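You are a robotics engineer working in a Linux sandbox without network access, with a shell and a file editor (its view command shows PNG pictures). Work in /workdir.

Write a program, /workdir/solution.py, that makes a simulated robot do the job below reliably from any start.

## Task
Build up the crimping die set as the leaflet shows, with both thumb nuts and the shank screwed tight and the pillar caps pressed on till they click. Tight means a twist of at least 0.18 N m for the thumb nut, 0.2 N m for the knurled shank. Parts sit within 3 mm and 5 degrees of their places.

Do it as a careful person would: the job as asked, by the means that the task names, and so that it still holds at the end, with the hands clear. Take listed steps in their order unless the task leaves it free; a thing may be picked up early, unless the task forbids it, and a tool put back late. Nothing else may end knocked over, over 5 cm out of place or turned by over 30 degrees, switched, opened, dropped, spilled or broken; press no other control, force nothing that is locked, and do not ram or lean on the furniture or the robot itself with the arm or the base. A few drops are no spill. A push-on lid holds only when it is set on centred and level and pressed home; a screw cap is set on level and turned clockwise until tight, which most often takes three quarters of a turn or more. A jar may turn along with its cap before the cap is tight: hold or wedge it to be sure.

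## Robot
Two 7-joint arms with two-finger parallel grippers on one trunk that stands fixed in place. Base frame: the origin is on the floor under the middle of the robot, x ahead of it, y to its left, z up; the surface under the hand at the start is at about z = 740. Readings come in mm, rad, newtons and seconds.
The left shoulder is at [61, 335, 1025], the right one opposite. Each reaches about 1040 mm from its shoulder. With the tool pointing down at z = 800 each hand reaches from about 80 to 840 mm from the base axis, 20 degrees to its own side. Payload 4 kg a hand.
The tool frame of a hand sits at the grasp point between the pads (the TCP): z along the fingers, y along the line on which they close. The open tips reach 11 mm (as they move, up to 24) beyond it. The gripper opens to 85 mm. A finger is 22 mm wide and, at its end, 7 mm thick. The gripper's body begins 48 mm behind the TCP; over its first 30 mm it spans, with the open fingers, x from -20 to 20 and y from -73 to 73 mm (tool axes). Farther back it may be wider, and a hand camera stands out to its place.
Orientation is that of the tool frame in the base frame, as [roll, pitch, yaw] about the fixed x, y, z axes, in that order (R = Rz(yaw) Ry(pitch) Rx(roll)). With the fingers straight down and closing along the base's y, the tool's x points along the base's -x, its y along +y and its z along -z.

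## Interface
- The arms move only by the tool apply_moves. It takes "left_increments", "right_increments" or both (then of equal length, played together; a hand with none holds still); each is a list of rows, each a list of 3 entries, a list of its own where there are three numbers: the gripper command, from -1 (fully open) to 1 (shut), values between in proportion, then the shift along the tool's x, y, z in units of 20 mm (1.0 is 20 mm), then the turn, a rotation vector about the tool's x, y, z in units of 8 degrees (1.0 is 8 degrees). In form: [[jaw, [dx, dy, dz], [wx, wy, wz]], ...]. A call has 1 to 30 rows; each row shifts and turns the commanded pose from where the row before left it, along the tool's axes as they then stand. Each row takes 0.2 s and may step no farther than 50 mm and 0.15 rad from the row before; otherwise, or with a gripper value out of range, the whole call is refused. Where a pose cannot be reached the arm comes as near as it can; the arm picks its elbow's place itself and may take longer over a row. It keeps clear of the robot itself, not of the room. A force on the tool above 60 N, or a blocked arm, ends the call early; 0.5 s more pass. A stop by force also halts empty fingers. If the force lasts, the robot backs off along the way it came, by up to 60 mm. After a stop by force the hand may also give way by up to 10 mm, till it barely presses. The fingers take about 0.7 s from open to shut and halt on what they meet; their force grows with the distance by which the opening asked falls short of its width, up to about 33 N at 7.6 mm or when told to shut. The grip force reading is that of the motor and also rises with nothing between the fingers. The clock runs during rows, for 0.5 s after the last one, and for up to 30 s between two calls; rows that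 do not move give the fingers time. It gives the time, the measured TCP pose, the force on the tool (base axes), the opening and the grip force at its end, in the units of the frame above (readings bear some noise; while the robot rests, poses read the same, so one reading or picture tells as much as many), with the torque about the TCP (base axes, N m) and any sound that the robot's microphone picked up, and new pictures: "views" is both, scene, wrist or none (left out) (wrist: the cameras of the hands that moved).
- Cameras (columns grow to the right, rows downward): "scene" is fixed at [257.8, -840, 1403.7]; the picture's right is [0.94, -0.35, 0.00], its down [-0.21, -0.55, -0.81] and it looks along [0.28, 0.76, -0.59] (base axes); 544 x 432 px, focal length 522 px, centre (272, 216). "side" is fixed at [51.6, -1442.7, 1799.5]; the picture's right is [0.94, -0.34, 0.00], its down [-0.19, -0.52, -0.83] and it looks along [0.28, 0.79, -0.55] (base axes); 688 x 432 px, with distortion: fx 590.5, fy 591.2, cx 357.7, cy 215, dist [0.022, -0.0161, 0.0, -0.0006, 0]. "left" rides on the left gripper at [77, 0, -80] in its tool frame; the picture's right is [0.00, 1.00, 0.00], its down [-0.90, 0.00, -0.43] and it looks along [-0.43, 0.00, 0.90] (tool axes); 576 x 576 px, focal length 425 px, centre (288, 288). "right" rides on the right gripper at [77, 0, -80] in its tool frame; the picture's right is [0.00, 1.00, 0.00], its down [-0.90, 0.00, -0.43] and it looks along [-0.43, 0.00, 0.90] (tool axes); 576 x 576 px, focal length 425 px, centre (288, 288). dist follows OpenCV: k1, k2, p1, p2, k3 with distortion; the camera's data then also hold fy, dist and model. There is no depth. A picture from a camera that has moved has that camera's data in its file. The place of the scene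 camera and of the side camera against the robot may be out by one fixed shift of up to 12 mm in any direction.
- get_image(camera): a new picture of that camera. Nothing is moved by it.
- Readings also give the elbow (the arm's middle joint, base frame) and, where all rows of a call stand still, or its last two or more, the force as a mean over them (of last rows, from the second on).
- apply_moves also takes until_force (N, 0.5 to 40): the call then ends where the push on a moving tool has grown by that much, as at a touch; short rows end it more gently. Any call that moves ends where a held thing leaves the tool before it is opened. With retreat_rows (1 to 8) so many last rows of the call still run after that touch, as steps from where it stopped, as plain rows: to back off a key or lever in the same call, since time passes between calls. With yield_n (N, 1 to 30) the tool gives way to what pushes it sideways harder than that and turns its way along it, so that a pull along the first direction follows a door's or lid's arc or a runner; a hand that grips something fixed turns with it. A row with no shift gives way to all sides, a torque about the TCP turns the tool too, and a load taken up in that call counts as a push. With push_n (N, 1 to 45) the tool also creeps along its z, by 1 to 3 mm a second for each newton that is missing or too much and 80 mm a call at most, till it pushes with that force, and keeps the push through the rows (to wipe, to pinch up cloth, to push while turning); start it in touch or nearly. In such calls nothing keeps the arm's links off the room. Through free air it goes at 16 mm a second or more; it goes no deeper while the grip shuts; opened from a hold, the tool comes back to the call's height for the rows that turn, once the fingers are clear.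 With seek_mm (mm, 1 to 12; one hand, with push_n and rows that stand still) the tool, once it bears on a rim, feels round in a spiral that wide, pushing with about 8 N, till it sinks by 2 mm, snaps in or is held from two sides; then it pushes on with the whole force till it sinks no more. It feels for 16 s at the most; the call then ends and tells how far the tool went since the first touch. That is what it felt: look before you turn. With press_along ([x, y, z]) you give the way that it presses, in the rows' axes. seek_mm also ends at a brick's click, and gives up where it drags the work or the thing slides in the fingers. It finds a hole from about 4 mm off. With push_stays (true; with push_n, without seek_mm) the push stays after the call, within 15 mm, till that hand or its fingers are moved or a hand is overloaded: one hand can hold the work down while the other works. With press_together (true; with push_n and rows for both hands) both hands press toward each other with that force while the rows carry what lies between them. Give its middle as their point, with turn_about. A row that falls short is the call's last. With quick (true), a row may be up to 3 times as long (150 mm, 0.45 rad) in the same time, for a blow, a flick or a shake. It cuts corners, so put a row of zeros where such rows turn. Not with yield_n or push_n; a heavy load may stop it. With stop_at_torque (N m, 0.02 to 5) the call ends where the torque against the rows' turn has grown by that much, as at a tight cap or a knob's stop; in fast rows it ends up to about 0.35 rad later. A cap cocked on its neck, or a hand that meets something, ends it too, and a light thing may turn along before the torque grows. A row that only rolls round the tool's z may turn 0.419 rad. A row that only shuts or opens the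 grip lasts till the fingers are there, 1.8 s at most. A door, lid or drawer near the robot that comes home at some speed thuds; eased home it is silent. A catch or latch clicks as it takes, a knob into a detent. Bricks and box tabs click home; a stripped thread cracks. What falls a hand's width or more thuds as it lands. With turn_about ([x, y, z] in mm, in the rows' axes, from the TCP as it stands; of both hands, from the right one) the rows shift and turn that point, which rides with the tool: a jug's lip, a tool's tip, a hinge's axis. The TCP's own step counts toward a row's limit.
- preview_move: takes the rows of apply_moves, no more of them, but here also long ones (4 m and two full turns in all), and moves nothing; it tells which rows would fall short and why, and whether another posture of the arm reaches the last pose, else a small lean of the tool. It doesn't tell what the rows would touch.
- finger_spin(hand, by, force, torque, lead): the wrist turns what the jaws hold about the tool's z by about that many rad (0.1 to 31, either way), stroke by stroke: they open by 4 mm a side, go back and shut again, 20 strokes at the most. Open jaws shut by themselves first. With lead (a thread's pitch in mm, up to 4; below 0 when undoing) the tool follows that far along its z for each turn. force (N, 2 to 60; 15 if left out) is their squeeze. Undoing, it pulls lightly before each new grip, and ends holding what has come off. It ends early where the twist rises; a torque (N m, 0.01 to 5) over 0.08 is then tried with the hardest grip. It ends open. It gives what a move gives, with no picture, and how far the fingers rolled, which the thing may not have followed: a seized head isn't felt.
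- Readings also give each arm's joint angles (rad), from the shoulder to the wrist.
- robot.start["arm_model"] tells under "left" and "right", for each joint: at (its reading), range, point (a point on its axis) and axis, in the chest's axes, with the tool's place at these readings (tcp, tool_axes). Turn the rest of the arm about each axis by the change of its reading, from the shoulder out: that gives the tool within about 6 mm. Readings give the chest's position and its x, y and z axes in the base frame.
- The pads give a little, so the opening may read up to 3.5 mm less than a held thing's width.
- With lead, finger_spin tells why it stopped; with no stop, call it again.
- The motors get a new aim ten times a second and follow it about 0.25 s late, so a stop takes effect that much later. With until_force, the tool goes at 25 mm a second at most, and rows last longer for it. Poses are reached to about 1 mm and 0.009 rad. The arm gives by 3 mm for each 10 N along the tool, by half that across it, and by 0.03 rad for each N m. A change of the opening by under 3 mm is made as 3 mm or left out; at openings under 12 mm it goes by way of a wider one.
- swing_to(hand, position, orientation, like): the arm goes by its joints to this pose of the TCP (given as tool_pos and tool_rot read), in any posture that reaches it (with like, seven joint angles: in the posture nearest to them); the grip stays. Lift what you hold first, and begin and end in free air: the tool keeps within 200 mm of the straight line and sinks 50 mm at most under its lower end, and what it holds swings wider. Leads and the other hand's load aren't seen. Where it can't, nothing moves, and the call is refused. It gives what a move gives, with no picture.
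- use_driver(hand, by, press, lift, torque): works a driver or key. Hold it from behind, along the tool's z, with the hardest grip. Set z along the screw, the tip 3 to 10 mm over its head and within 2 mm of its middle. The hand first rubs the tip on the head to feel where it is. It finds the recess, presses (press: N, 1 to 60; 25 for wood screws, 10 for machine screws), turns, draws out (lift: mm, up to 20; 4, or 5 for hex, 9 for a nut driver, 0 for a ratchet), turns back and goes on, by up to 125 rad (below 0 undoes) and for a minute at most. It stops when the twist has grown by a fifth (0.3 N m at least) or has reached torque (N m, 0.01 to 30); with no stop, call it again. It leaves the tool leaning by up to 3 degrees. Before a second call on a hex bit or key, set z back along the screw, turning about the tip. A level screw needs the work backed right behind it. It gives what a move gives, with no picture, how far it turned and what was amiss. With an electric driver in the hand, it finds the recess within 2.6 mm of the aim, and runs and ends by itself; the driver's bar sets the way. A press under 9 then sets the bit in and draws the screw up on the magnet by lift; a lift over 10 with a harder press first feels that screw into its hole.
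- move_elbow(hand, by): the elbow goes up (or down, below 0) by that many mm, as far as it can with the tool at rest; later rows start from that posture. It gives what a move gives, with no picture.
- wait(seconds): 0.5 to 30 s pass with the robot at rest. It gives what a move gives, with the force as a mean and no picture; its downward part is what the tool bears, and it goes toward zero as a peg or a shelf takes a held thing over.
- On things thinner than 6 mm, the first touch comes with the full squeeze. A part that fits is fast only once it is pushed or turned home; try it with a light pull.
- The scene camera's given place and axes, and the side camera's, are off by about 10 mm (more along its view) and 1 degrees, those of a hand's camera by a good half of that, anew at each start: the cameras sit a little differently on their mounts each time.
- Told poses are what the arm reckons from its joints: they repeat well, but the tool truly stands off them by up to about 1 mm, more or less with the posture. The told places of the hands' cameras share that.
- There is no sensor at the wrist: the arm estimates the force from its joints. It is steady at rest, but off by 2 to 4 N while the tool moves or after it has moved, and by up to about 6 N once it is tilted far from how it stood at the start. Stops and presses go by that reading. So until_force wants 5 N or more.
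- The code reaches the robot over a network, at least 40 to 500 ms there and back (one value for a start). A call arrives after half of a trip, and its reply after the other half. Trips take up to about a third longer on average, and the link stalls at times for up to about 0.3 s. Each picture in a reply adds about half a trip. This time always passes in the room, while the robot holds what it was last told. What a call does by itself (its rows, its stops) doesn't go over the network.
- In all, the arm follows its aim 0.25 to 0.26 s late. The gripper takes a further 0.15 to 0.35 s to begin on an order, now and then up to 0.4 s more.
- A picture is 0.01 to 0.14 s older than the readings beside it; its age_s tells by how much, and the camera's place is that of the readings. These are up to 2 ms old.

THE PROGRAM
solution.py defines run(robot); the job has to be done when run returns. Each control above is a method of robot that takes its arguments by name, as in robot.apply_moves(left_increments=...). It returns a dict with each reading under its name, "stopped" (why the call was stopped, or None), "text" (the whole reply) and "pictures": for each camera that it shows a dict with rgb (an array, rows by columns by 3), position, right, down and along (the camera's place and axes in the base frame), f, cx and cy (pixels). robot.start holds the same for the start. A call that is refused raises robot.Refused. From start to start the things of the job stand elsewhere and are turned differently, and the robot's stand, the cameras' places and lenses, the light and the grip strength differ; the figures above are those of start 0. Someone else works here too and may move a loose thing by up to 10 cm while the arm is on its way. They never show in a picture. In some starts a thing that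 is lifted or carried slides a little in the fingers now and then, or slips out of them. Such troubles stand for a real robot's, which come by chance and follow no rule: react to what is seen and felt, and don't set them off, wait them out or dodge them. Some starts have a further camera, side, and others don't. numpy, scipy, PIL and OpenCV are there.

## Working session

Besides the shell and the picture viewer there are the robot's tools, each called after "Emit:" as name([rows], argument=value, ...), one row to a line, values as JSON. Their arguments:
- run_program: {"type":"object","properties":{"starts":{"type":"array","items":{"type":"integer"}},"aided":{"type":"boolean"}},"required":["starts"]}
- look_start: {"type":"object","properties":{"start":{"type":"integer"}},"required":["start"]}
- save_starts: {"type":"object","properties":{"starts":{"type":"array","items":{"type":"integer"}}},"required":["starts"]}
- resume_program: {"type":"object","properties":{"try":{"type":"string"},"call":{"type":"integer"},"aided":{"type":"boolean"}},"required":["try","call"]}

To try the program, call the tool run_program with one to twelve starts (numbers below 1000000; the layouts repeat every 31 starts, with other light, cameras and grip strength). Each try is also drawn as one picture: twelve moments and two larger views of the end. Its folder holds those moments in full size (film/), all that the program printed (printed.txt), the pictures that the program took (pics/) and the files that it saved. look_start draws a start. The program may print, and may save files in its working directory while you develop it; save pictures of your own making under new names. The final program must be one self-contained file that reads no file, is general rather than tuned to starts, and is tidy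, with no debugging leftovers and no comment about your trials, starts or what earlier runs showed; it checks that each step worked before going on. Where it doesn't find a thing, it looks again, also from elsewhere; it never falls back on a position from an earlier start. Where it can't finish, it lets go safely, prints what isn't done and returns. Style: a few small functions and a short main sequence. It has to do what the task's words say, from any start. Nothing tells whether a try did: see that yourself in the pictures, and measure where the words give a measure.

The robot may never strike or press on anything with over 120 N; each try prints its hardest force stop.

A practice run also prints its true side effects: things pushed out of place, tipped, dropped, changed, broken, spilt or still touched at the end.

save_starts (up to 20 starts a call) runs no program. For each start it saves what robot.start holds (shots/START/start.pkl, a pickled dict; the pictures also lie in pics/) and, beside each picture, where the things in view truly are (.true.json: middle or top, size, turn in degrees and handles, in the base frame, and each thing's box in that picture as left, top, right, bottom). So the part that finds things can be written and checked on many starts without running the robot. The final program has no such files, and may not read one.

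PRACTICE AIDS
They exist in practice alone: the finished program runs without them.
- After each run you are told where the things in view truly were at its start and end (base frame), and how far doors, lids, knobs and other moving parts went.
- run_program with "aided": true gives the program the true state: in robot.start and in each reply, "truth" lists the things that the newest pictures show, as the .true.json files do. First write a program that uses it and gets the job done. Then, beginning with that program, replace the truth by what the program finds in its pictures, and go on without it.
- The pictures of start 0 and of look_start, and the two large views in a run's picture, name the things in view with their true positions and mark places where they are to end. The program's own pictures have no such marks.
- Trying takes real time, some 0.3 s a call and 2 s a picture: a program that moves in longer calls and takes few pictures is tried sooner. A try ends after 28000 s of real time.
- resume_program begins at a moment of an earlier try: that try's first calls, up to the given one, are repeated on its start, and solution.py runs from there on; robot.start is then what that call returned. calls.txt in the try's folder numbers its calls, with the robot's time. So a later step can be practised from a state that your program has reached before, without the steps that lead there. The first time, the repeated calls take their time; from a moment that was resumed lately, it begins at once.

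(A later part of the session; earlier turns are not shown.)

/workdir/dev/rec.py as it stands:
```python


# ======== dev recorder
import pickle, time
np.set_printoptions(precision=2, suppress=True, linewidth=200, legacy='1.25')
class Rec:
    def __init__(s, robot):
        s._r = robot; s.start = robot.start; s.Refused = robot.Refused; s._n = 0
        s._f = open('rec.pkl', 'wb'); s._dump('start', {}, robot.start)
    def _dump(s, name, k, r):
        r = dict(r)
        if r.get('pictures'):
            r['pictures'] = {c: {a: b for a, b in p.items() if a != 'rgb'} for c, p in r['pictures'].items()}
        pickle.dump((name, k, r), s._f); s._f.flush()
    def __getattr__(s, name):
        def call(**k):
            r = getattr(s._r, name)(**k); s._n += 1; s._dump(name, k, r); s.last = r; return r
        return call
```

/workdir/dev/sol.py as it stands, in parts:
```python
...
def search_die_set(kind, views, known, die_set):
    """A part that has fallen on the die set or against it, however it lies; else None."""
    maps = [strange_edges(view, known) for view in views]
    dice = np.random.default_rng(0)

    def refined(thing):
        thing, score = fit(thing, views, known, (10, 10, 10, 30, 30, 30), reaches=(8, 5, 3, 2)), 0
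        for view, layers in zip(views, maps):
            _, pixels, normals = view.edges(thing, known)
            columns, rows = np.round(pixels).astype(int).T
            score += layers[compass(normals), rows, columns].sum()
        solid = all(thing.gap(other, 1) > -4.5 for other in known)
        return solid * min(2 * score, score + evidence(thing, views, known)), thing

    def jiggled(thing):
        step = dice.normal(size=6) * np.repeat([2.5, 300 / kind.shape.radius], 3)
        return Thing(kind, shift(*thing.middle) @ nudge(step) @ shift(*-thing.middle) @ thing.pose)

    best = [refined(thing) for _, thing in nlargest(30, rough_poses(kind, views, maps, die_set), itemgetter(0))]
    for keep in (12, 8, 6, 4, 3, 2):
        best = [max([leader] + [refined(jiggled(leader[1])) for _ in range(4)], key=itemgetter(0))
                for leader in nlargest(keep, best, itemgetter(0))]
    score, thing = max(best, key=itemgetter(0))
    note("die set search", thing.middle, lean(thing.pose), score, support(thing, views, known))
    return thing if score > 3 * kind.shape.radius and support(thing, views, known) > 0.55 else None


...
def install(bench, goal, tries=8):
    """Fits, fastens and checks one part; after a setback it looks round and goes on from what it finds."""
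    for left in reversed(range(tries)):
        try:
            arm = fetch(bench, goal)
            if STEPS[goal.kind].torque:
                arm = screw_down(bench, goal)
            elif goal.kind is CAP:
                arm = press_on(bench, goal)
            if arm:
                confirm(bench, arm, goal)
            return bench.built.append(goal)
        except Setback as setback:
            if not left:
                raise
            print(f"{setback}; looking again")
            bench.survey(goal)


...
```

```bash
cd /workdir/dev; for s in 0 2 7 9 13 16 19 21; do echo "== $s"; grep -E 'DROP|PRINT|die set search|STAGE' ../runs/019_start$s/log.txt | grep -v 'PRINT dropped' | sed 's/  */ /g; s/; looking again//; s/twist.*cost/c/; s/die set search/DSS/; s/== MOVE//' | awk '{k=$0; sub(/^\[[0-9]+\]/,"",k); if (k ~ /PRINT no /) {n++; if (n>1) exit}; print substr($0,1,100)}'; done
```

```text
== 0
[110] DROP grooved anvil 60 64
[181] DSS [635.69 -81.79 768.34] 89.58 397.03 0.53
[246] DSS [635.44 -81.6 768.08] 87.93 403.06 0.53
[311] DSS [635.52 -81.78 768.25] 87.85 390.54 0.52
[336] PRINT the right hand met something
[402] DSS [635.54 -79.93 767.04] 1.45 404.51 0.48
[480] DSS [635.61 -81.35 766.29] 90.72 425.78 0.57
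[483]  anvil[636, -81, 766]L91 -> anvil[380, 40, 750]L90 STAGE right tilt 90 c 11 cpu 2
[532]  anvil[378, 35, 750]L90 -> anvil[420, -120, 751] STAGE left tilt 45 c 18 cpu 0
[540]  anvil[376, 30, 750]L90 -> anvil[420, -120, 751] STAGE left tilt 45 c 18 cpu 0
[572] DROP grooved anvil 39 42
[667] DROP brass strip guide 44 64
[739] DSS [601.64 6.48 761.56] 17.56 1174.22 0.86
[742]  guide[602, 6, 762]L18 -> guide[380, 0, 745] STAGE left tilt 10 c 9 cpu 1
[1095] DROP blue die spring 41 44
[1198] PRINT a part slipped out of the right hand
[1280] PRINT a part slipped out of the right hand
[1363] PRINT a part slipped out of the left hand
[1490]  spring[346, 164, 752]L90 -> spring[420, 0, 752]L90 STAGE right tilt 90 c 6 cpu 2
[1512]  spring[420, 0, 752]L90 -> spring[460, 160, 763] STAGE left tilt 45 c 17 cpu 1
[1574] DROP punch plate 43 55
[1631] DSS [ 539.41 -196.53 790.33] 4.09 122.68 0.29
[1709] DSS [ 566.45 -153.25 781.02] 2.83 0.0 0.27
[1800] DSS [ 565.65 -152.87 765.73] 3.02 0.0 0.34
[1802] PRINT no punch plate was found
[1880] DSS [ 566.2 -153.18 781.82] 2.51 -0.0 0.26
[1984] DSS [ 539.58 -196.51 790.16] 3.94 115.36 0.3
[2101] DSS [ 550.53 -175.88 763.72] 83.54 0.0 0.27
== 2
[94] PRINT the fingers did not close on the grooved anvil
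[391] DROP thumb nut 24 43
[452]  spring[534, 246, 763] -> spring[420, 0, 763] STAGE left tilt 0 c 5 cpu 7
[479]  shank[645, 262, 756] -> shank[420, 160, 756] STAGE left tilt 0 c 6 cpu 7
[501]  nut[645, 219, 753]L90 -> nut[380, -120, 748] STAGE right tilt 45 c 18 cpu 0
[523]  nut[379, -120, 748]L180 -> nut[460, -80, 753]L90 STAGE right tilt 135 c 17 cpu 1
[546]  nut[461, -80, 753]L90 -> nut[380, -160, 748] STAGE right tilt 45 c 18 cpu 0
[882] DROP backing plate 17 31
[1141] DROP red pillar cap 33 42
[1203]  cap[653, -162, 751]L90 -> cap[420, 0, 751]L90 STAGE right tilt 90 c 6 cpu 2
[1210]  cap[652, -162, 751]L90 -> cap[420, 0, 749] STAGE right tilt 55 c 21 cpu 0
[1218]  cap[653, -163, 751]L90 -> cap[420, 0, 751]L90 STAGE right tilt 90 c 6 cpu 2
[1225]  cap[653, -162, 751]L90 -> cap[420, 0, 749] STAGE right tilt 55 c 21 cpu 0
[1249]  cap[420, 0, 749]L180 -> cap[420, -160, 751]L90 STAGE right tilt 135 c 17 cpu 1
[1272]  cap[421, -160, 751]L90 -> cap[420, 0, 749] STAGE left tilt 45 c 18 cpu 0
[1330] PRINT The die set is built.
== 7
[122] DROP grooved anvil 38 45
[190] DROP brass strip guide 37 62
[278] PRINT no brass strip guide can be taken where it lies
== 9
[165] DROP grooved anvil 15 36
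[238]  anvil[692, 48, 750]L90 -> anvil[380, -160, 750]L90 STAGE left tilt 90 c 6 cpu 2
[260]  anvil[380, -160, 750]L90 -> anvil[380, 80, 751] STAGE right tilt 45 c 18 cpu 0
[634]  backP[710, -129, 745] -> backP[380, 120, 745] STAGE right tilt 30 c 19 cpu 1
[667] DROP blue die spring 20 26
[739] DSS [602.77 29.16 782.55] 0.2 703.12 0.84
[742]  spring[603, 29, 783] -> spring[380, -160, 763] STAGE left tilt 0 c 6 cpu 2
[857] DROP curling punch 22 36
[928] DSS [557.47 -31.65 763.1 ] 0.66 276.13 0.68
[995] DROP backing plate 45 49
[1052] DSS [551.27 -30.1 754.58] 96.69 796.95 0.6
[1054] PRINT no backing plate can be taken where it lies
[1118] DSS [552.92 -29.98 754.37] 89.96 801.71 0.67
== 13
[89] PRINT the grooved anvil is not where it was expected
[181] DROP grooved anvil 51 52
[251] DROP brass strip guide 26 44
[308] DSS [629.15 76.84 769.62] 89.35 1129.89 0.86
[310] PRINT no brass strip guide can be taken where it lies
[360] DSS [628.96 76.91 769.45] 90.74 1137.78 0.87
== 16
[179] PRINT a part slipped out of the right hand
[273] DROP thumb nut 30 31
[559] DROP thumb nut 63 64
[796] DROP blue die spring 25 35
[865] DSS [658.77 -94.63 771.69] 89.96 467.25 0.75
[867] PRINT no blue die spring can be taken where it lies
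[931] DSS [658.93 -94.79 771.42] 90.21 467.64 0.77
== 19
[136] DROP grooved anvil 27 31
[250] DSS [632.24 -50.74 772.61] 87.38 472.17 0.58
[253]  anvil[632, -51, 773]L87 -> anvil[460, 120, 750]L90 STAGE right tilt 90 c 12 cpu 2
[260]  anvil[631, -47, 773]L93 -> anvil[460, 120, 751] STAGE left tilt 45 c 24 cpu 0
[309]  anvil[464, 115, 751]L180 -> anvil[380, 40, 750]L90 STAGE right tilt 135 c 17 cpu 0
[314] PRINT the grooved anvil is not where it was expected
[411]  anvil[460, 122, 750]L90 -> anvil[380, 40, 751] STAGE right tilt 45 c 19 cpu 0
[797] DROP blue die spring 17 20
[883] PRINT no blue die spring can be taken where it lies
== 21
[95] DROP grooved anvil 32 45
[182]  anvil[789, 141, 750]L90 -> anvil[380, -40, 750]L90 STAGE left tilt 80 c 22 cpu 3
[204]  anvil[381, -40, 750]L90 -> anvil[500, -40, 751] STAGE right tilt 45 c 18 cpu 0
[231] PRINT the grooved anvil is not where it was expected
[298] DROP grooved anvil 43 50
[355] DSS [636.98 12.89 769.54] 90.96 797.03 0.8
[358]  anvil[637, 13, 770]L91 -> anvil[380, -40, 751] STAGE right tilt 40 c 25 cpu 0
[444] DROP thumb nut 33 34
[639] DROP thumb nut 45 49
[834] DROP blue die spring 42 47
[894]  spring[665, 190, 752]L90 -> spring[380, -40, 752]L90 STAGE left tilt 90 c 6 cpu 3
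[944]  spring[380, -40, 752]L90 -> spring[500, -40, 763] STAGE right tilt 45 c 18 cpu 1
[1032] DROP curling punch 27 36
[1117]  punch[796, 50, 746]L85 -> punch[460, -120, 763] STAGE right tilt 50 c 20 cpu 0
[1143] PRINT the curling punch is not where it was expected
[1200]  punch[445, -109, 746]L84 -> punch[380, 0, 763] STAGE right tilt 40 c 17 cpu 0
[1233] DROP curling punch 41 43
[1303] DROP backing plate 25 34
[1360] DSS [574.43 56.97 789.39] 0.11 935.14655 0.89
[1363]  backP[574, 57, 789] -> backP[420, 0, 745] STAGE left tilt 15 c 16 cpu 0
[1422] DROP knurled shank 33 37
[1479] DSS [628.85 66.6 854.54] 2.19 232.78 0.67
[1482]  shank[629, 67, 855] -> shank[420, 0, 756] STAGE left tilt 0 c 6 cpu 1
[1698] PRINT The die set is built.
```

```bash
cd /workdir/dev && ls -la . src && wc -l src/*.py && cat mk.sh
```

```text
.:
total 5440
drwxr-xr-x 4 agent agent    4096 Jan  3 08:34 .
drwxr-xr-x 8 agent agent    4096 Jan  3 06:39 ..
-rw-r--r-- 1 agent agent    1337 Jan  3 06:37 a.txt
-rw-r--r-- 1 agent agent    1376 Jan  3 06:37 b.txt
-rw-r--r-- 1 agent agent      20 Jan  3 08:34 c1.py
-rw-r--r-- 1 agent agent     972 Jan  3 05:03 cal0.json
-rw-r--r-- 1 agent agent     773 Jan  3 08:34 chaos.py
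-rw-r--r-- 1 agent agent    2795 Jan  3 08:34 dbg.py
-rw-r--r-- 1 agent agent     281 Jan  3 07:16 ed.py
-rw-r--r-- 1 agent agent    1650 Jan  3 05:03 f1.py
-rw-r--r-- 1 agent agent    2391 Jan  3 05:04 f2.py
-rw-r--r-- 1 agent agent    5938 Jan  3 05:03 geo.py
-rw-r--r-- 1 agent agent     139 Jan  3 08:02 lg.sh
-rw-r--r-- 1 agent agent    1966 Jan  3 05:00 lib0.py
-rw-r--r-- 1 agent agent    2475 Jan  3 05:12 load.py
-rw-r--r-- 1 agent agent 2199103 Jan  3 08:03 m.png
-rw-r--r-- 1 agent agent 3123191 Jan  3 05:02 m2.png
-rw-r--r-- 1 agent agent     102 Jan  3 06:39 mk.sh
-rw-r--r-- 1 agent agent     530 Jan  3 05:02 mont.py
-rw-r--r-- 1 agent agent     486 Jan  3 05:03 o1.py
-rw-r--r-- 1 agent agent     728 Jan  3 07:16 rec.py
-rw-r--r-- 1 agent agent   69116 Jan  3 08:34 sol.py
drwxr-xr-x 2 agent agent    4096 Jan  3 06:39 src
drwxr-xr-x 2 agent agent    4096 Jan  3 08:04 src_v1
-rw-r--r-- 1 agent agent    1119 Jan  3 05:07 t1.py
-rw-r--r-- 1 agent agent     302 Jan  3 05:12 t2.py
-rw-r--r-- 1 agent agent     272 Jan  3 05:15 t3.py
-rw-r--r-- 1 agent agent    1111 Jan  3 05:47 t4.py
-rw-r--r-- 1 agent agent     609 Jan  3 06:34 t5.py
-rw-r--r-- 1 agent agent    1076 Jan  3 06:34 t6.py
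-rw-r--r-- 1 agent agent    2345 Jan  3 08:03 th.py
-rw-r--r-- 1 agent agent     605 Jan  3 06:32 tj.py
-rw-r--r-- 1 agent agent     711 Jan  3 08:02 tl.py
-rw-r--r-- 1 agent agent    1993 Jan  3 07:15 tm.py
-rw-r--r-- 1 agent agent     869 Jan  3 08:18 tp.py
-rw-r--r-- 1 agent agent    1087 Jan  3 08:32 tq.py
-rw-r--r-- 1 agent agent     904 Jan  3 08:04 tr.py
-rw-r--r-- 1 agent agent     948 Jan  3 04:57 truths.py
-rw-r--r-- 1 agent agent     658 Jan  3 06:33 ts.py
-rw-r--r-- 1 agent agent     567 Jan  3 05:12 x1.py
-rw-r--r-- 1 agent agent    7740 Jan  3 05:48 x2.py
-rw-r--r-- 1 agent agent    1131 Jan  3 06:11 x3.py
-rw-r--r-- 1 agent agent     368 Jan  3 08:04 x4.py
-rw-r--r-- 1 agent agent     437 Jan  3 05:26 xh.py

src:
total 88
drwxr-xr-x 2 agent agent  4096 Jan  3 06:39 .
drwxr-xr-x 4 agent agent  4096 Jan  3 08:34 ..
-rw-r--r-- 1 agent agent  2045 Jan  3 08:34 00_head.py
-rw-r--r-- 1 agent agent  9743 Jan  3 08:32 10_shapes.py
-rw-r--r-- 1 agent agent 11203 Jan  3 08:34 20_vision.py
-rw-r--r-- 1 agent agent  8078 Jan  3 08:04 30_arm.py
-rw-r--r-- 1 agent agent  2988 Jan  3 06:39 40_calib.py
-rw-r--r-- 1 agent agent 11275 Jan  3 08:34 50_bench.py
-rw-r--r-- 1 agent agent 10511 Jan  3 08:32 60_plan.py
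-rw-r--r-- 1 agent agent 13273 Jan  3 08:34 70_work.py
   74 src/00_head.py
  201 src/10_shapes.py
  217 src/20_vision.py
  163 src/30_arm.py
   68 src/40_calib.py
  208 src/50_bench.py
  202 src/60_plan.py
  284 src/70_work.py
 1417 total
cd /workdir/dev; cat src/*.py rec.py dbg.py $@ > ../solution.py; python3 -m py_compile ../solution.py
```

```bash
cd /workdir/dev && cat src/00_head.py src/10_shapes.py src/20_vision.py
```

```text
"""Build up the crimping die set as its leaflet shows.

The hand cameras are calibrated on the die shoe, and things are located by fitting
the edges of their known shapes to the pictures. Lengths are in mm, angles in degrees,
and a pose is a 4 x 4 matrix in the base frame unless its name says otherwise.
"""
import itertools
from dataclasses import dataclass, field
from functools import cached_property, lru_cache
from heapq import nlargest
from operator import itemgetter

import cv2
import numpy as np
from numpy.linalg import inv, norm
from scipy.optimize import least_squares
from scipy.spatial.transform import Rotation


# ---------------------------------------------------------------- poses

def frame(position, rotation):
    pose = np.eye(4)
    pose[:3, :3], pose[:3, 3] = rotation.as_matrix(), position
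    return pose


def shift(x=0.0, y=0.0, z=0.0):
    pose = np.eye(4)
    pose[:3, 3] = x, y, z
    return pose


def turn(axis, degrees):
    i, j = {"x": (1, 2), "y": (2, 0), "z": (0, 1)}[axis]
    pose = np.eye(4)
    pose[i, i] = pose[j, j] = np.cos(np.radians(degrees))
    pose[j, i] = np.sin(np.radians(degrees))
    pose[i, j] = -pose[j, i]
    return pose


def nudge(step):
    """The pose for a shift and a rotation vector, six numbers in all."""
    return frame(step[:3], Rotation.from_rotvec(step[3:], degrees=True))


def offset(start, end):
    """The nudge, in the axes of start, that leads from start to end."""
    change = inv(start) @ end
    return np.r_[change[:3, 3], Rotation.from_matrix(change[:3, :3]).as_rotvec(degrees=True)]


def placed(pose, points):
    return points @ pose[:3, :3].T + pose[:3, 3]


def moved_to(pose, position):
    return shift(*(position - pose[:3, 3])) @ pose


def unit(vectors):
    return vectors / (norm(vectors, axis=-1, keepdims=True) + 1e-12)


def heading(pose):
    return np.degrees(np.arctan2(pose[1, 0], pose[0, 0]))


def lean(pose):
    """The angle between a pose's z axis and the vertical."""
    return np.degrees(np.arccos(np.clip(pose[2, 2], -1, 1)))


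# ---------------------------------------------------------------- shapes

def line(start, end):
    """Points along an edge, each followed by the edge's direction."""
    start, span = np.array(start, float), np.subtract(end, start)
    count = int(np.clip(norm(span) / 1.5, 2, 60))
    steps = (np.arange(count)[:, None] + 0.5) / count
    return np.c_[start + steps * span, np.tile(unit(span), (count, 1))]


def circle(x, y, radius, z):
    angle = np.linspace(0, 2 * np.pi, max(20, int(4 * radius)), endpoint=False)
    cos, sin = np.cos(angle), np.sin(angle)
    return np.c_[x + radius * cos, y + radius * sin, z + 0 * cos, -sin, cos, 0 * cos]


def corners(x, y, length, width):
    return [(x + a * length / 2, y + b * width / 2) for a, b in ((-1, -1), (1, -1), (1, 1), (-1, 1))]


def rectangle(x, y, length, width, z):
    ends = corners(x, y, length, width)
    return np.vstack([line((*ends[i - 1], z), (*ends[i], z)) for i in range(4)])


def pair(x, *rest):
    return [(-x, *rest), (x, *rest)]


class Shape:
    """A body of boxes (x, y, length, width, bottom, top) and upright rods (x, y, radius, bottom,
    top, bevel), with the rims of holes (x, y, radius, z) and pockets (x, y, length, width, z)."""

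    def __init__(self, boxes=(), rods=(), holes=(), pockets=()):
        self.rods = rods
        self.boxes = [(np.array([x, y, (low + high) / 2]), np.array([length, width, high - low]) / 2)
                      for x, y, length, width, low, high in boxes]
        solids = [np.vstack([rectangle(*plan, low), rectangle(*plan, high)]
                            + [line((*c, low), (*c, high)) for c in corners(*plan)])
                  for *plan, low, high in boxes]
        solids += [np.vstack([circle(x, y, radius, low), circle(x, y, radius - bevel, high)])
                   for x, y, radius, low, high, bevel in rods]
        self.rims = np.vstack(solids + [circle(*h) for h in holes] + [rectangle(*p) for p in pockets])
        self.solids = [solid[:, :3] for solid in solids]
        self.points = np.vstack(self.solids)[::2]
        self.middle = (self.points.min(0) + self.points.max(0)) / 2
        self.radius = norm(self.points - self.middle, axis=1).max()

    def edges(self, eye):
        """The points and directions of the edges and outlines that show from eye."""
        rows = [self.rims]
        for x, y, radius, low, high, bevel in self.rods:
            towards = np.arctan2(eye[1] - y, eye[0] - x)
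            spread = np.arccos(radius / max(radius, np.hypot(eye[0] - x, eye[1] - y)))
            for angle in (towards - spread, towards + spread):
                side = x + radius * np.cos(angle), y + radius * np.sin(angle)
                rows.append(line((*side, low), (*side, high - 1.5 * bevel)))
        rows = np.vstack(rows)
        rows = rows[~self.hides(rows[:, :3], eye, -0.15)]
        return rows[:, :3], rows[:, 3:]

    def hides(self, points, eye, margin):
        """Which points the body, grown by margin, hides from eye."""
        ray = eye - points + 1e-7
        spans = []
        for middle, half in self.boxes:
            a, b = (middle - half - margin - points) / ray, (middle + half + margin - points) / ray
            spans.append((np.minimum(a, b).max(1), np.maximum(a, b).min(1)))
        for x, y, radius, low, high, _ in self.rods:
            away, run = points[:, :2] - (x, y), (ray[:, :2] ** 2).sum(1)
            nearest = -(away * ray[:, :2]).sum(1) / run
            half = np.sqrt(np.maximum(nearest ** 2 - ((away ** 2).sum(1) - (radius + margin) ** 2) / run, 0))
            a, b = (low - margin - points[:, 2]) / ray[:, 2], (high + margin - points[:, 2]) / ray[:, 2]
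            spans.append((np.maximum(nearest - half, np.minimum(a, b)), np.minimum(nearest + half, np.maximum(a, b))))
        return np.any([np.maximum(enter, 0) < np.minimum(leave, 1) for enter, leave in spans], axis=0)

    def distance(self, points):
        """How near the nearest of the points comes to the body; below 0 inside."""
        points = np.ascontiguousarray(points.T)
        outside = [np.abs(points - middle[:, None]) - half[:, None] for middle, half in self.boxes]
        outside += [np.array([np.hypot(points[0] - x, points[1] - y) - radius, np.maximum(low - points[2], points[2] - high)])
                    for x, y, radius, low, high, _ in self.rods]
        deepest = min(o.max(0).min() for o in outside)
        return deepest if deepest < 0 else min((np.maximum(o, 0) ** 2).sum(0).min() for o in outside) ** 0.5


def tip_reach(opening):
    """How far the finger tips stand beyond the TCP; they swing on links 57.5 mm long."""
    return np.sqrt(57.5 ** 2 - (opening / 2 - 5.7) ** 2) - 33.2


@lru_cache(maxsize=None)
def hand_shape(opening, whole=True):
    """The fingers in the tool frame, and with whole also the body, the camera and the wrist."""
    tip, half = tip_reach(opening), opening / 2
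    links = [(22, half, half + 7.5, tip - 38, tip), (16, half + 7, half + 14, tip - 38, tip - 5),
             (28, half + 1, half + 35, tip - 58, tip - 37), (39, half - 2, half / 2 + 54, tip - 76, tip - 56)]
    boxes = [(0, side * (inner + outer) / 2, across, outer - inner, back, front)
             for across, inner, outer, back, front in links for side in (-1, 1)]
    if whole:
        boxes += [(0, 0, 40, 146, -95, -48), (82, 0, 42, 34, -118, -75), (-49, 0, 24, 44, -125, -78),
                  (60, 0, 56, 108, -168, -138), (0, 0, 84, 84, -330, -92)]
    return Shape(boxes)


# ---------------------------------------------------------------- the things of the job

UPRIGHT, LYING, OVERTURNED = np.eye(4), turn("y", 90), turn("y", 180)


@dataclass(eq=False)
class Kind:
    name: str
    shape: Shape                # standing on z = 0, the right way up
    paint: str
    count: int = 1
    round: bool = False
    tumbles: tuple = ()         # the other ways in which it can come to rest


SHOE = Kind("die shoe", Shape(
    [(0, 0, 189.5, 99.7, 0, 19.8)] + pair(105.8, 0, 22, 23.5, 0, 7),
    pair(70, 18, 6, 19.8, 95, 2) + pair(40, -32, 2.9, 19.8, 42, 1),
    pockets=pair(22, 17.9, 21.4, 31.5, 19.8)), "grey")
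BOARD = Kind("leaflet", Shape([(149, 0, 298, 420, -3, 0)]), "grey")
FOOT = Kind("foot of the leaflet", Shape([(97, 0, 194, 420, 0, 2)]), "grey")
STAND = Kind("wooden stand", Shape([(0, 0, 89.6, 35.8, 0, 30)], holes=pair(24, 0, 4.8, 30)), "yellow")
ANVIL = Kind("grooved anvil", Shape([(0, 0, 19.6, 29.5, 0, 18)] + pair(6.8, 0, 3.8, 27.7, 18, 22.5)), "grey", 2,
             tumbles=(LYING, LYING @ turn("z", 90), OVERTURNED))
GUIDE = Kind("brass strip guide", Shape([(0, 0, 109.7, 19.8, 0, 9.9)], holes=pair(40, 0, 3.6, 9.9) + pair(40, 0, 3.6, 0)),
             "yellow", tumbles=(turn("x", 90),))
NUT = Kind("thumb nut", Shape(rods=[(0, 0, 12.6, 5, 15, 0.2), (0, 0, 7.4, 0, 5, 0)], holes=[(0, 0, 3.7, 15), (0, 0, 3.7, 0)]),
           "grey", 2, True, (LYING, OVERTURNED))
SPRING = Kind("blue die spring", Shape(rods=[(0, 0, 12.25, 0, 45, 0)], holes=[(0, 0, 6.8, 45), (0, 0, 6.8, 0)]),
              "blue", 2, True, (LYING,))
PLATE = Kind("punch plate", Shape(
    [(0, 0, 175.8, 44, 0, 14)], [(0, 0, 3.9, 14, 46, 0.7)] + pair(42, 0, 2.8, 14, 32, 0.7),
    [hole for z in (0, 14) for hole in pair(70, 0, 6.3, z) + pair(22, 0, 4.3, z)]), "grey", tumbles=(turn("x", 90), turn("x", 119.5)))
PUNCH = Kind("curling punch", Shape(rods=[(0, 0, 7.4, 36, 46, 0.4), (0, 0, 3.9, 0, 36, 0)]), "grey", 2, True,
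             (turn("y", 84.5),))
BACKING = Kind("backing plate", Shape(
    [(0, 0, 99.8, 29.6, 0, 9.8)], holes=[hole for z in (0, 9.8) for hole in pair(42, 0, 3.6, z) + [(0, 0, 4.9, z)]]), "grey",
    tumbles=(turn("x", 90),))
SHANK = Kind("knurled shank", Shape(rods=[(0, 0, 13.1, 0, 31.9, 0.6)], holes=[(0, 0, 4.6, 0)]), "grey", 1, True, (LYING, OVERTURNED))
CAP = Kind("red pillar cap", Shape(rods=[(0, 0, 10.9, 1.1, 17.7, 0.4), (0, 0, 9.8, 0, 1.1, 0)], holes=[(0, 0, 6.5, 0)]), "red", 2, True, (LYING, OVERTURNED))
PARTS = (ANVIL, GUIDE, NUT, SPRING, PLATE, PUNCH, BACKING, SHANK, CAP)


@dataclass(eq=False)
class Thing:
    kind: Kind
    pose: np.ndarray

    @property
    def shape(self):
        return self.kind.shape

    @cached_property
    def middle(self):
        return placed(self.pose, self.shape.middle)

    @cached_property
    def points(self):
        return placed(self.pose, self.shape.points)

    @property
    def bottom(self):
        return self.points[:, 2].min()

    def distance(self, points):
        return self.shape.distance(placed(inv(self.pose), points))

    def gap(self, other, enough=20):
        """The room between two things, or enough if there is more."""
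        room = enough
        for one, two in ((self, other), (other, self)):
            near = ((two.points - one.middle) ** 2) @ np.ones(3) < (one.shape.radius + enough) ** 2
            if near.any():
                room = min(room, one.distance(two.points[near]))
        return room

    def hides(self, points, eye, margin):
        back = inv(self.pose)
        return self.shape.hides(placed(back, points), placed(back, eye), margin)

    def twins(self):
        """The thing in each of the poses in which it looks the same."""
        return [Thing(self.kind, self.pose @ turn("z", a)) for a in range(0, 360, 15 if self.kind.round else 180)]


def hand(tool, opening, whole=True):
    return Thing(Kind("hand", hand_shape(round(opening), whole), "grey"), tool)


def resting(kind, attitude, x, y, floor):
    """A thing turned to attitude, with its middle over (x, y) and its lowest point at floor."""
    middle = placed(attitude, kind.shape.middle)
    lowest = placed(attitude, kind.shape.points)[:, 2].min()
    return Thing(kind, shift(x - middle[0], y - middle[1], floor - lowest) @ attitude)


# ---------------------------------------------------------------- seeing

ON_TABLE = np.array([30, 30, 0.01, 0.01, 0.01, 20])     # how freely a fit may shift and turn a thing


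class View:
    """A picture from a hand camera, and where the hand was."""

    def __init__(self, arm, picture):
        axes = np.c_[picture["right"], picture["down"], picture["along"]]
        self.told = frame(picture["position"], Rotation.from_matrix(axes))
        self.arm, self.tool, self.rgb = arm, arm.pose, picture["rgb"]
        self.fingers = hand(arm.pose, arm.opening, whole=False)
        self.focal, self.centre = picture["f"], np.array([picture["cx"], picture["cy"]]) - 0.5

    @property
    def camera(self):
        return self.told @ self.arm.mount_error

    @property
    def eye(self):
        return self.camera[:3, 3]

    @cached_property
    def image(self):
        """The picture, smoothed, and balanced so that the green mat has its usual colour."""
        image = cv2.GaussianBlur(self.rgb.astype(np.float32), (0, 0), 0.8)
        some = image[::4, ::4].reshape(-1, 3)
        mat = some[(some[:, 1] > 2 * some[:, 0]) & (some[:, 1] > 1.1 * some[:, 2])]
        return image * np.float32(115 / np.median(mat[:, 1]) if len(mat) else 1)

    @cached_property
    def paints(self):
        red, green, blue = np.moveaxis(self.image + 4, 2, 0)
        masks = {"mat": (green > 1.65 * red) & (green > blue), "red": red > 1.8 * green,
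                 "blue": (blue > 1.2 * green) & (blue > 1.5 * red)}
        masks["yellow"] = (red > 1.4 * blue) & ~masks["red"] & ~masks["mat"]
        masks["grey"] = ~np.any(list(masks.values()), axis=0)
        return masks

    @cached_property
    def edge_maps(self):
        """For eight directions, how near each pixel is to an edge across that direction."""
        dx, dy = (cv2.Sobel(self.image, -1, i, 1 - i, scale=1 / 8) for i in (1, 0))
        slopes = np.array([norm(dx * float(np.cos(a)) + dy * float(np.sin(a)), axis=2)
                           for a in np.arange(8) * np.pi / 8])
        steepest = slopes.max(0) + 1e-3
        maps = (slopes / steepest) ** 6 * np.clip((steepest - 3) / 12, 0, 1)
        return np.array([cv2.GaussianBlur(m, (0, 0), 1.2) for m in maps], np.float16)

    def project(self, points):
        local = placed(inv(self.camera), points)
        return self.centre + self.focal * local[..., :2] / np.maximum(local[..., 2:], 1)

    def point_at(self, pixel, height):
        ray = self.camera[:3, :3] @ np.r_[(pixel - self.centre) / self.focal, 1]
        return self.eye + ray * (height - self.eye[2]) / min(ray[2], -1e-3)

    def shows(self, points, others=()):
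        """Which points lie in the picture, hidden neither by the fingers nor by the others."""
        seen = (np.abs(self.project(points) - self.centre) < self.centre - 4).all(1)
        if seen.any():
            eye, middle = self.eye, points.mean(0)
            spread, ray = norm(points - middle, axis=1).max(), unit(middle - eye)
            seen &= ~self.fingers.hides(points, eye, 0.8)
            for other in others:
                if norm(np.cross(other.middle - eye, ray)) < other.shape.radius + spread:
                    seen &= ~other.hides(points, eye, -0.4)
        return seen

    def edges(self, thing, others=()):
        """A thing's visible edge points, their pixels, and the edges' normals in the picture."""
        points, along = thing.shape.edges(placed(inv(thing.pose), self.eye))
        points, ahead = placed(thing.pose, points), placed(thing.pose, points + 0.1 * along)
        seen = self.shows(points, others)
        pixels = self.project(points[seen])
        return points[seen], pixels, unit(self.project(ahead[seen]) - pixels)[:, ::-1] * (-1, 1)

    def cover(self, things, grow=0):
        """The pixels that the things cover, and those within grow pixels of them."""
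        mask = np.zeros(self.rgb.shape[:2], np.uint8)
        for thing in things:
            for solid in thing.shape.solids:
                pixels = np.clip(self.project(placed(thing.pose, solid)), -5000, 5000)
                cv2.fillConvexPoly(mask, cv2.convexHull(np.round(pixels).astype(np.int32)), 1)
        return cv2.dilate(mask, np.ones((2 * grow + 1,) * 2, np.uint8)) > 0

    def nearest_edges(self, pixels, normals, reach):
        """How far along each normal the picture has an edge, and how clear (0 to 1) it is."""
        steps = np.arange(-reach - 1, reach + 1.1, 0.5)
        grid = pixels[:, None] + steps[:, None] * normals[:, None]
        beside = normals[:, None, ::-1] * (-1, 1)
        profile = np.mean([cv2.remap(self.image, np.float32(grid + k * beside), None, cv2.INTER_CUBIC,
                                     borderMode=cv2.BORDER_REPLICATE) for k in (-1, 0, 1)], axis=0)
        slope = norm(profile[:, 2:] - profile[:, :-2], axis=2)
        before, here, after, steps = slope[:, :-2], slope[:, 1:-1], slope[:, 2:], steps[2:-2]
        merit = ((here > before) & (here >= after)) * np.sqrt(here) * np.exp(-(steps / reach) ** 2)
        best = np.arange(len(pixels)), merit.argmax(1)
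        bend = np.minimum(before[best] - 2 * here[best] + after[best], -1e-6)
        fine = np.clip(0.25 * (before[best] - after[best]) / bend, -0.5, 0.5)
        return steps[best[1]] + fine, np.clip((here[best] - 2.5) / 10, 0, 1) * (merit[best] > 0)


def edge_misses(thing, view, others, reach):
    """For each visible edge point: the point, how its pixel moves across the edge as the point
    moves, by how many pixels it misses the picture's edge, and how clear that edge is."""
    points, pixels, normals = view.edges(thing, others)
    if not len(points):
        return np.zeros((0, 8))
    local = placed(inv(view.camera), points)
    slopes = np.c_[normals, -(normals * local[:, :2]).sum(1) / local[:, 2]] * view.focal / local[:, 2:]
    return np.column_stack([points, slopes @ view.camera[:3, :3].T, *view.nearest_edges(pixels, normals, reach)])


def levers(misses, pivot):
    """How the edge points' pixels answer to a nudge about pivot."""
    slopes = misses[:, 3:6] @ pivot[:3, :3]
    return np.c_[slopes, np.radians(np.cross(placed(inv(pivot), misses[:, :3]), slopes))]


def robust_step(lever, misses, reach, so_far, freedom):
    """The least-squares step that brings the edges home, paying little heed to stray ones."""
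    step, stiffness = np.zeros(len(freedom)), 4 / np.square(freedom)
    for scale in reach * np.array([1, 0.6, 0.4, 0.3, 0.3]):
        weight = misses[:, 7] ** 2 / (1 + ((misses[:, 6] - lever @ step) / scale) ** 2) ** 2
        step = np.linalg.solve(lever.T @ (lever * weight[:, None]) + np.diag(stiffness),
                               lever.T @ (weight * misses[:, 6]) - stiffness * so_far)
    return step


def fit(thing, views, others=(), freedom=ON_TABLE, axes=UPRIGHT, reaches=(6, 4, 2.5, 2)):
    """The thing, shifted and turned along axes until its edges lie on those of the pictures."""
    so_far = np.zeros(6)
    for reach in reaches:
        pivot = moved_to(axes, thing.middle)
        misses = np.vstack([edge_misses(thing, view, others, reach) for view in views])
        step = robust_step(levers(misses, pivot), misses, reach, so_far, freedom)
        so_far += step
        thing = Thing(thing.kind, pivot @ nudge(step) @ inv(pivot) @ thing.pose)
    return thing


def edge_matches(thing, views, others):
    """How well (0 to 1) the pictures bear out each visible edge point."""
    matches = []
    for view in views:
        slack = max(0.9, 0.45 * view.focal / norm(thing.middle - view.eye))
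        misses = edge_misses(thing, view, others, 2 * slack)
        matches.extend(np.sqrt(misses[:, 7]) * np.exp(-0.5 * (misses[:, 6] / slack) ** 2))
    return np.array(matches)


def support(thing, views, others=()):
    """The share of a thing's visible edges that the pictures bear out."""
    matches = edge_matches(thing, views, others)
    return matches.sum() / max(len(matches), 40)


def evidence(thing, views, others=()):
    """The edge points that the pictures bear out, less those that they do not."""
    return (edge_matches(thing, views, others) - 0.45).sum()


def likeness(thing, views, others=()):
    """How well (0 to 1) a thing's edges, colour and surroundings agree with the pictures."""
    counts = np.zeros(5)
    for view in views:
        free = ~view.cover([view.fingers, *others], 2)
        painted = view.paints[thing.kind.paint]
        whole = view.cover([thing])
        inside, around = whole & free, view.cover([thing], 5) & ~view.cover([thing], 2) & free
        counts += [np.count_nonzero(m) for m in (inside & painted, inside, around & painted, around, whole & ~free)]
    filled, spilt = (counts[0] + 0.3 * counts[4]) / (counts[1] + counts[4] + 1), counts[2] / (counts[3] + 50)
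    return support(thing, views, others) * min(1, filled / 0.3) * (1 - spilt)


def patches(view, known, floor):
    """The paint and the pixels of each patch on the mat that no known thing accounts for."""
    free = ~view.cover([view.fingers], 12) & ~view.cover(known, 3)
    for paint in ("red", "blue", "yellow", "grey"):
        mask = cv2.morphologyEx(np.uint8(view.paints[paint] & free), cv2.MORPH_OPEN, np.ones((3, 3), np.uint8))
        count, labels, stats, middles = cv2.connectedComponentsWithStats(mask)
        for i in range(1, count):
            spot = view.point_at(middles[i], floor + 15)
            area = stats[i, cv2.CC_STAT_AREA] * (norm(spot - view.eye) / view.focal) ** 2
            if area > 40 and 230 < spot[0] < 1020 and abs(spot[1]) < 750:
                yield paint, np.argwhere(labels == i)[:, ::-1], area


def compass(normals):
    """Which of the eight edge maps each normal belongs to."""
    return np.round(np.arctan2(normals[:, 1], normals[:, 0]) * 8 / np.pi).astype(int) % 8


def best_overlay(kind, attitude, view, pixels, floor, yaws=None):
    """The resting thing whose edges best overlay the picture's, with its middle near the pixels."""
    low, high = pixels.min(0), pixels.max(0)
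    height = resting(kind, attitude, 0, 0, floor).middle[2]
    middle = (low + high) / 2
    spot = view.point_at(middle, height)
    size = kind.shape.radius * view.focal / norm(spot - view.eye)
    span = np.clip((high - low) / 2 - 0.25 * size, 0, 90) + min(0.6 * size, 20)
    shifts = np.stack(np.meshgrid(*(np.arange(-int(s), s, 2) for s in span)), -1).reshape(-1, 2).astype(int)
    plain = kind.round and abs(attitude[2, 2]) > 0.99
    best = -1, 0, middle
    for yaw in yaws or range(0, 360, 360 if plain else int(np.clip(300 / kind.shape.radius, 3, 12))):
        _, at, normals = view.edges(resting(kind, turn("z", yaw) @ attitude, *spot[:2], floor))
        if len(at) < 30:
            continue
        some = slice(None, None, len(at) // 100 + 1)
        at = np.clip(np.round(at[some]).astype(int) + shifts[:, None], 0, np.array(view.rgb.shape[1::-1]) - 1)
        scores = view.edge_maps[compass(normals[some]), at[..., 1], at[..., 0]].mean(1, dtype=np.float32)
        if scores.max() > best[0]:
            best = scores.max(), yaw, middle + shifts[scores.argmax()]
    return resting(kind, turn("z", best[1]) @ attitude, *view.point_at(best[2], height)[:2], floor)
```

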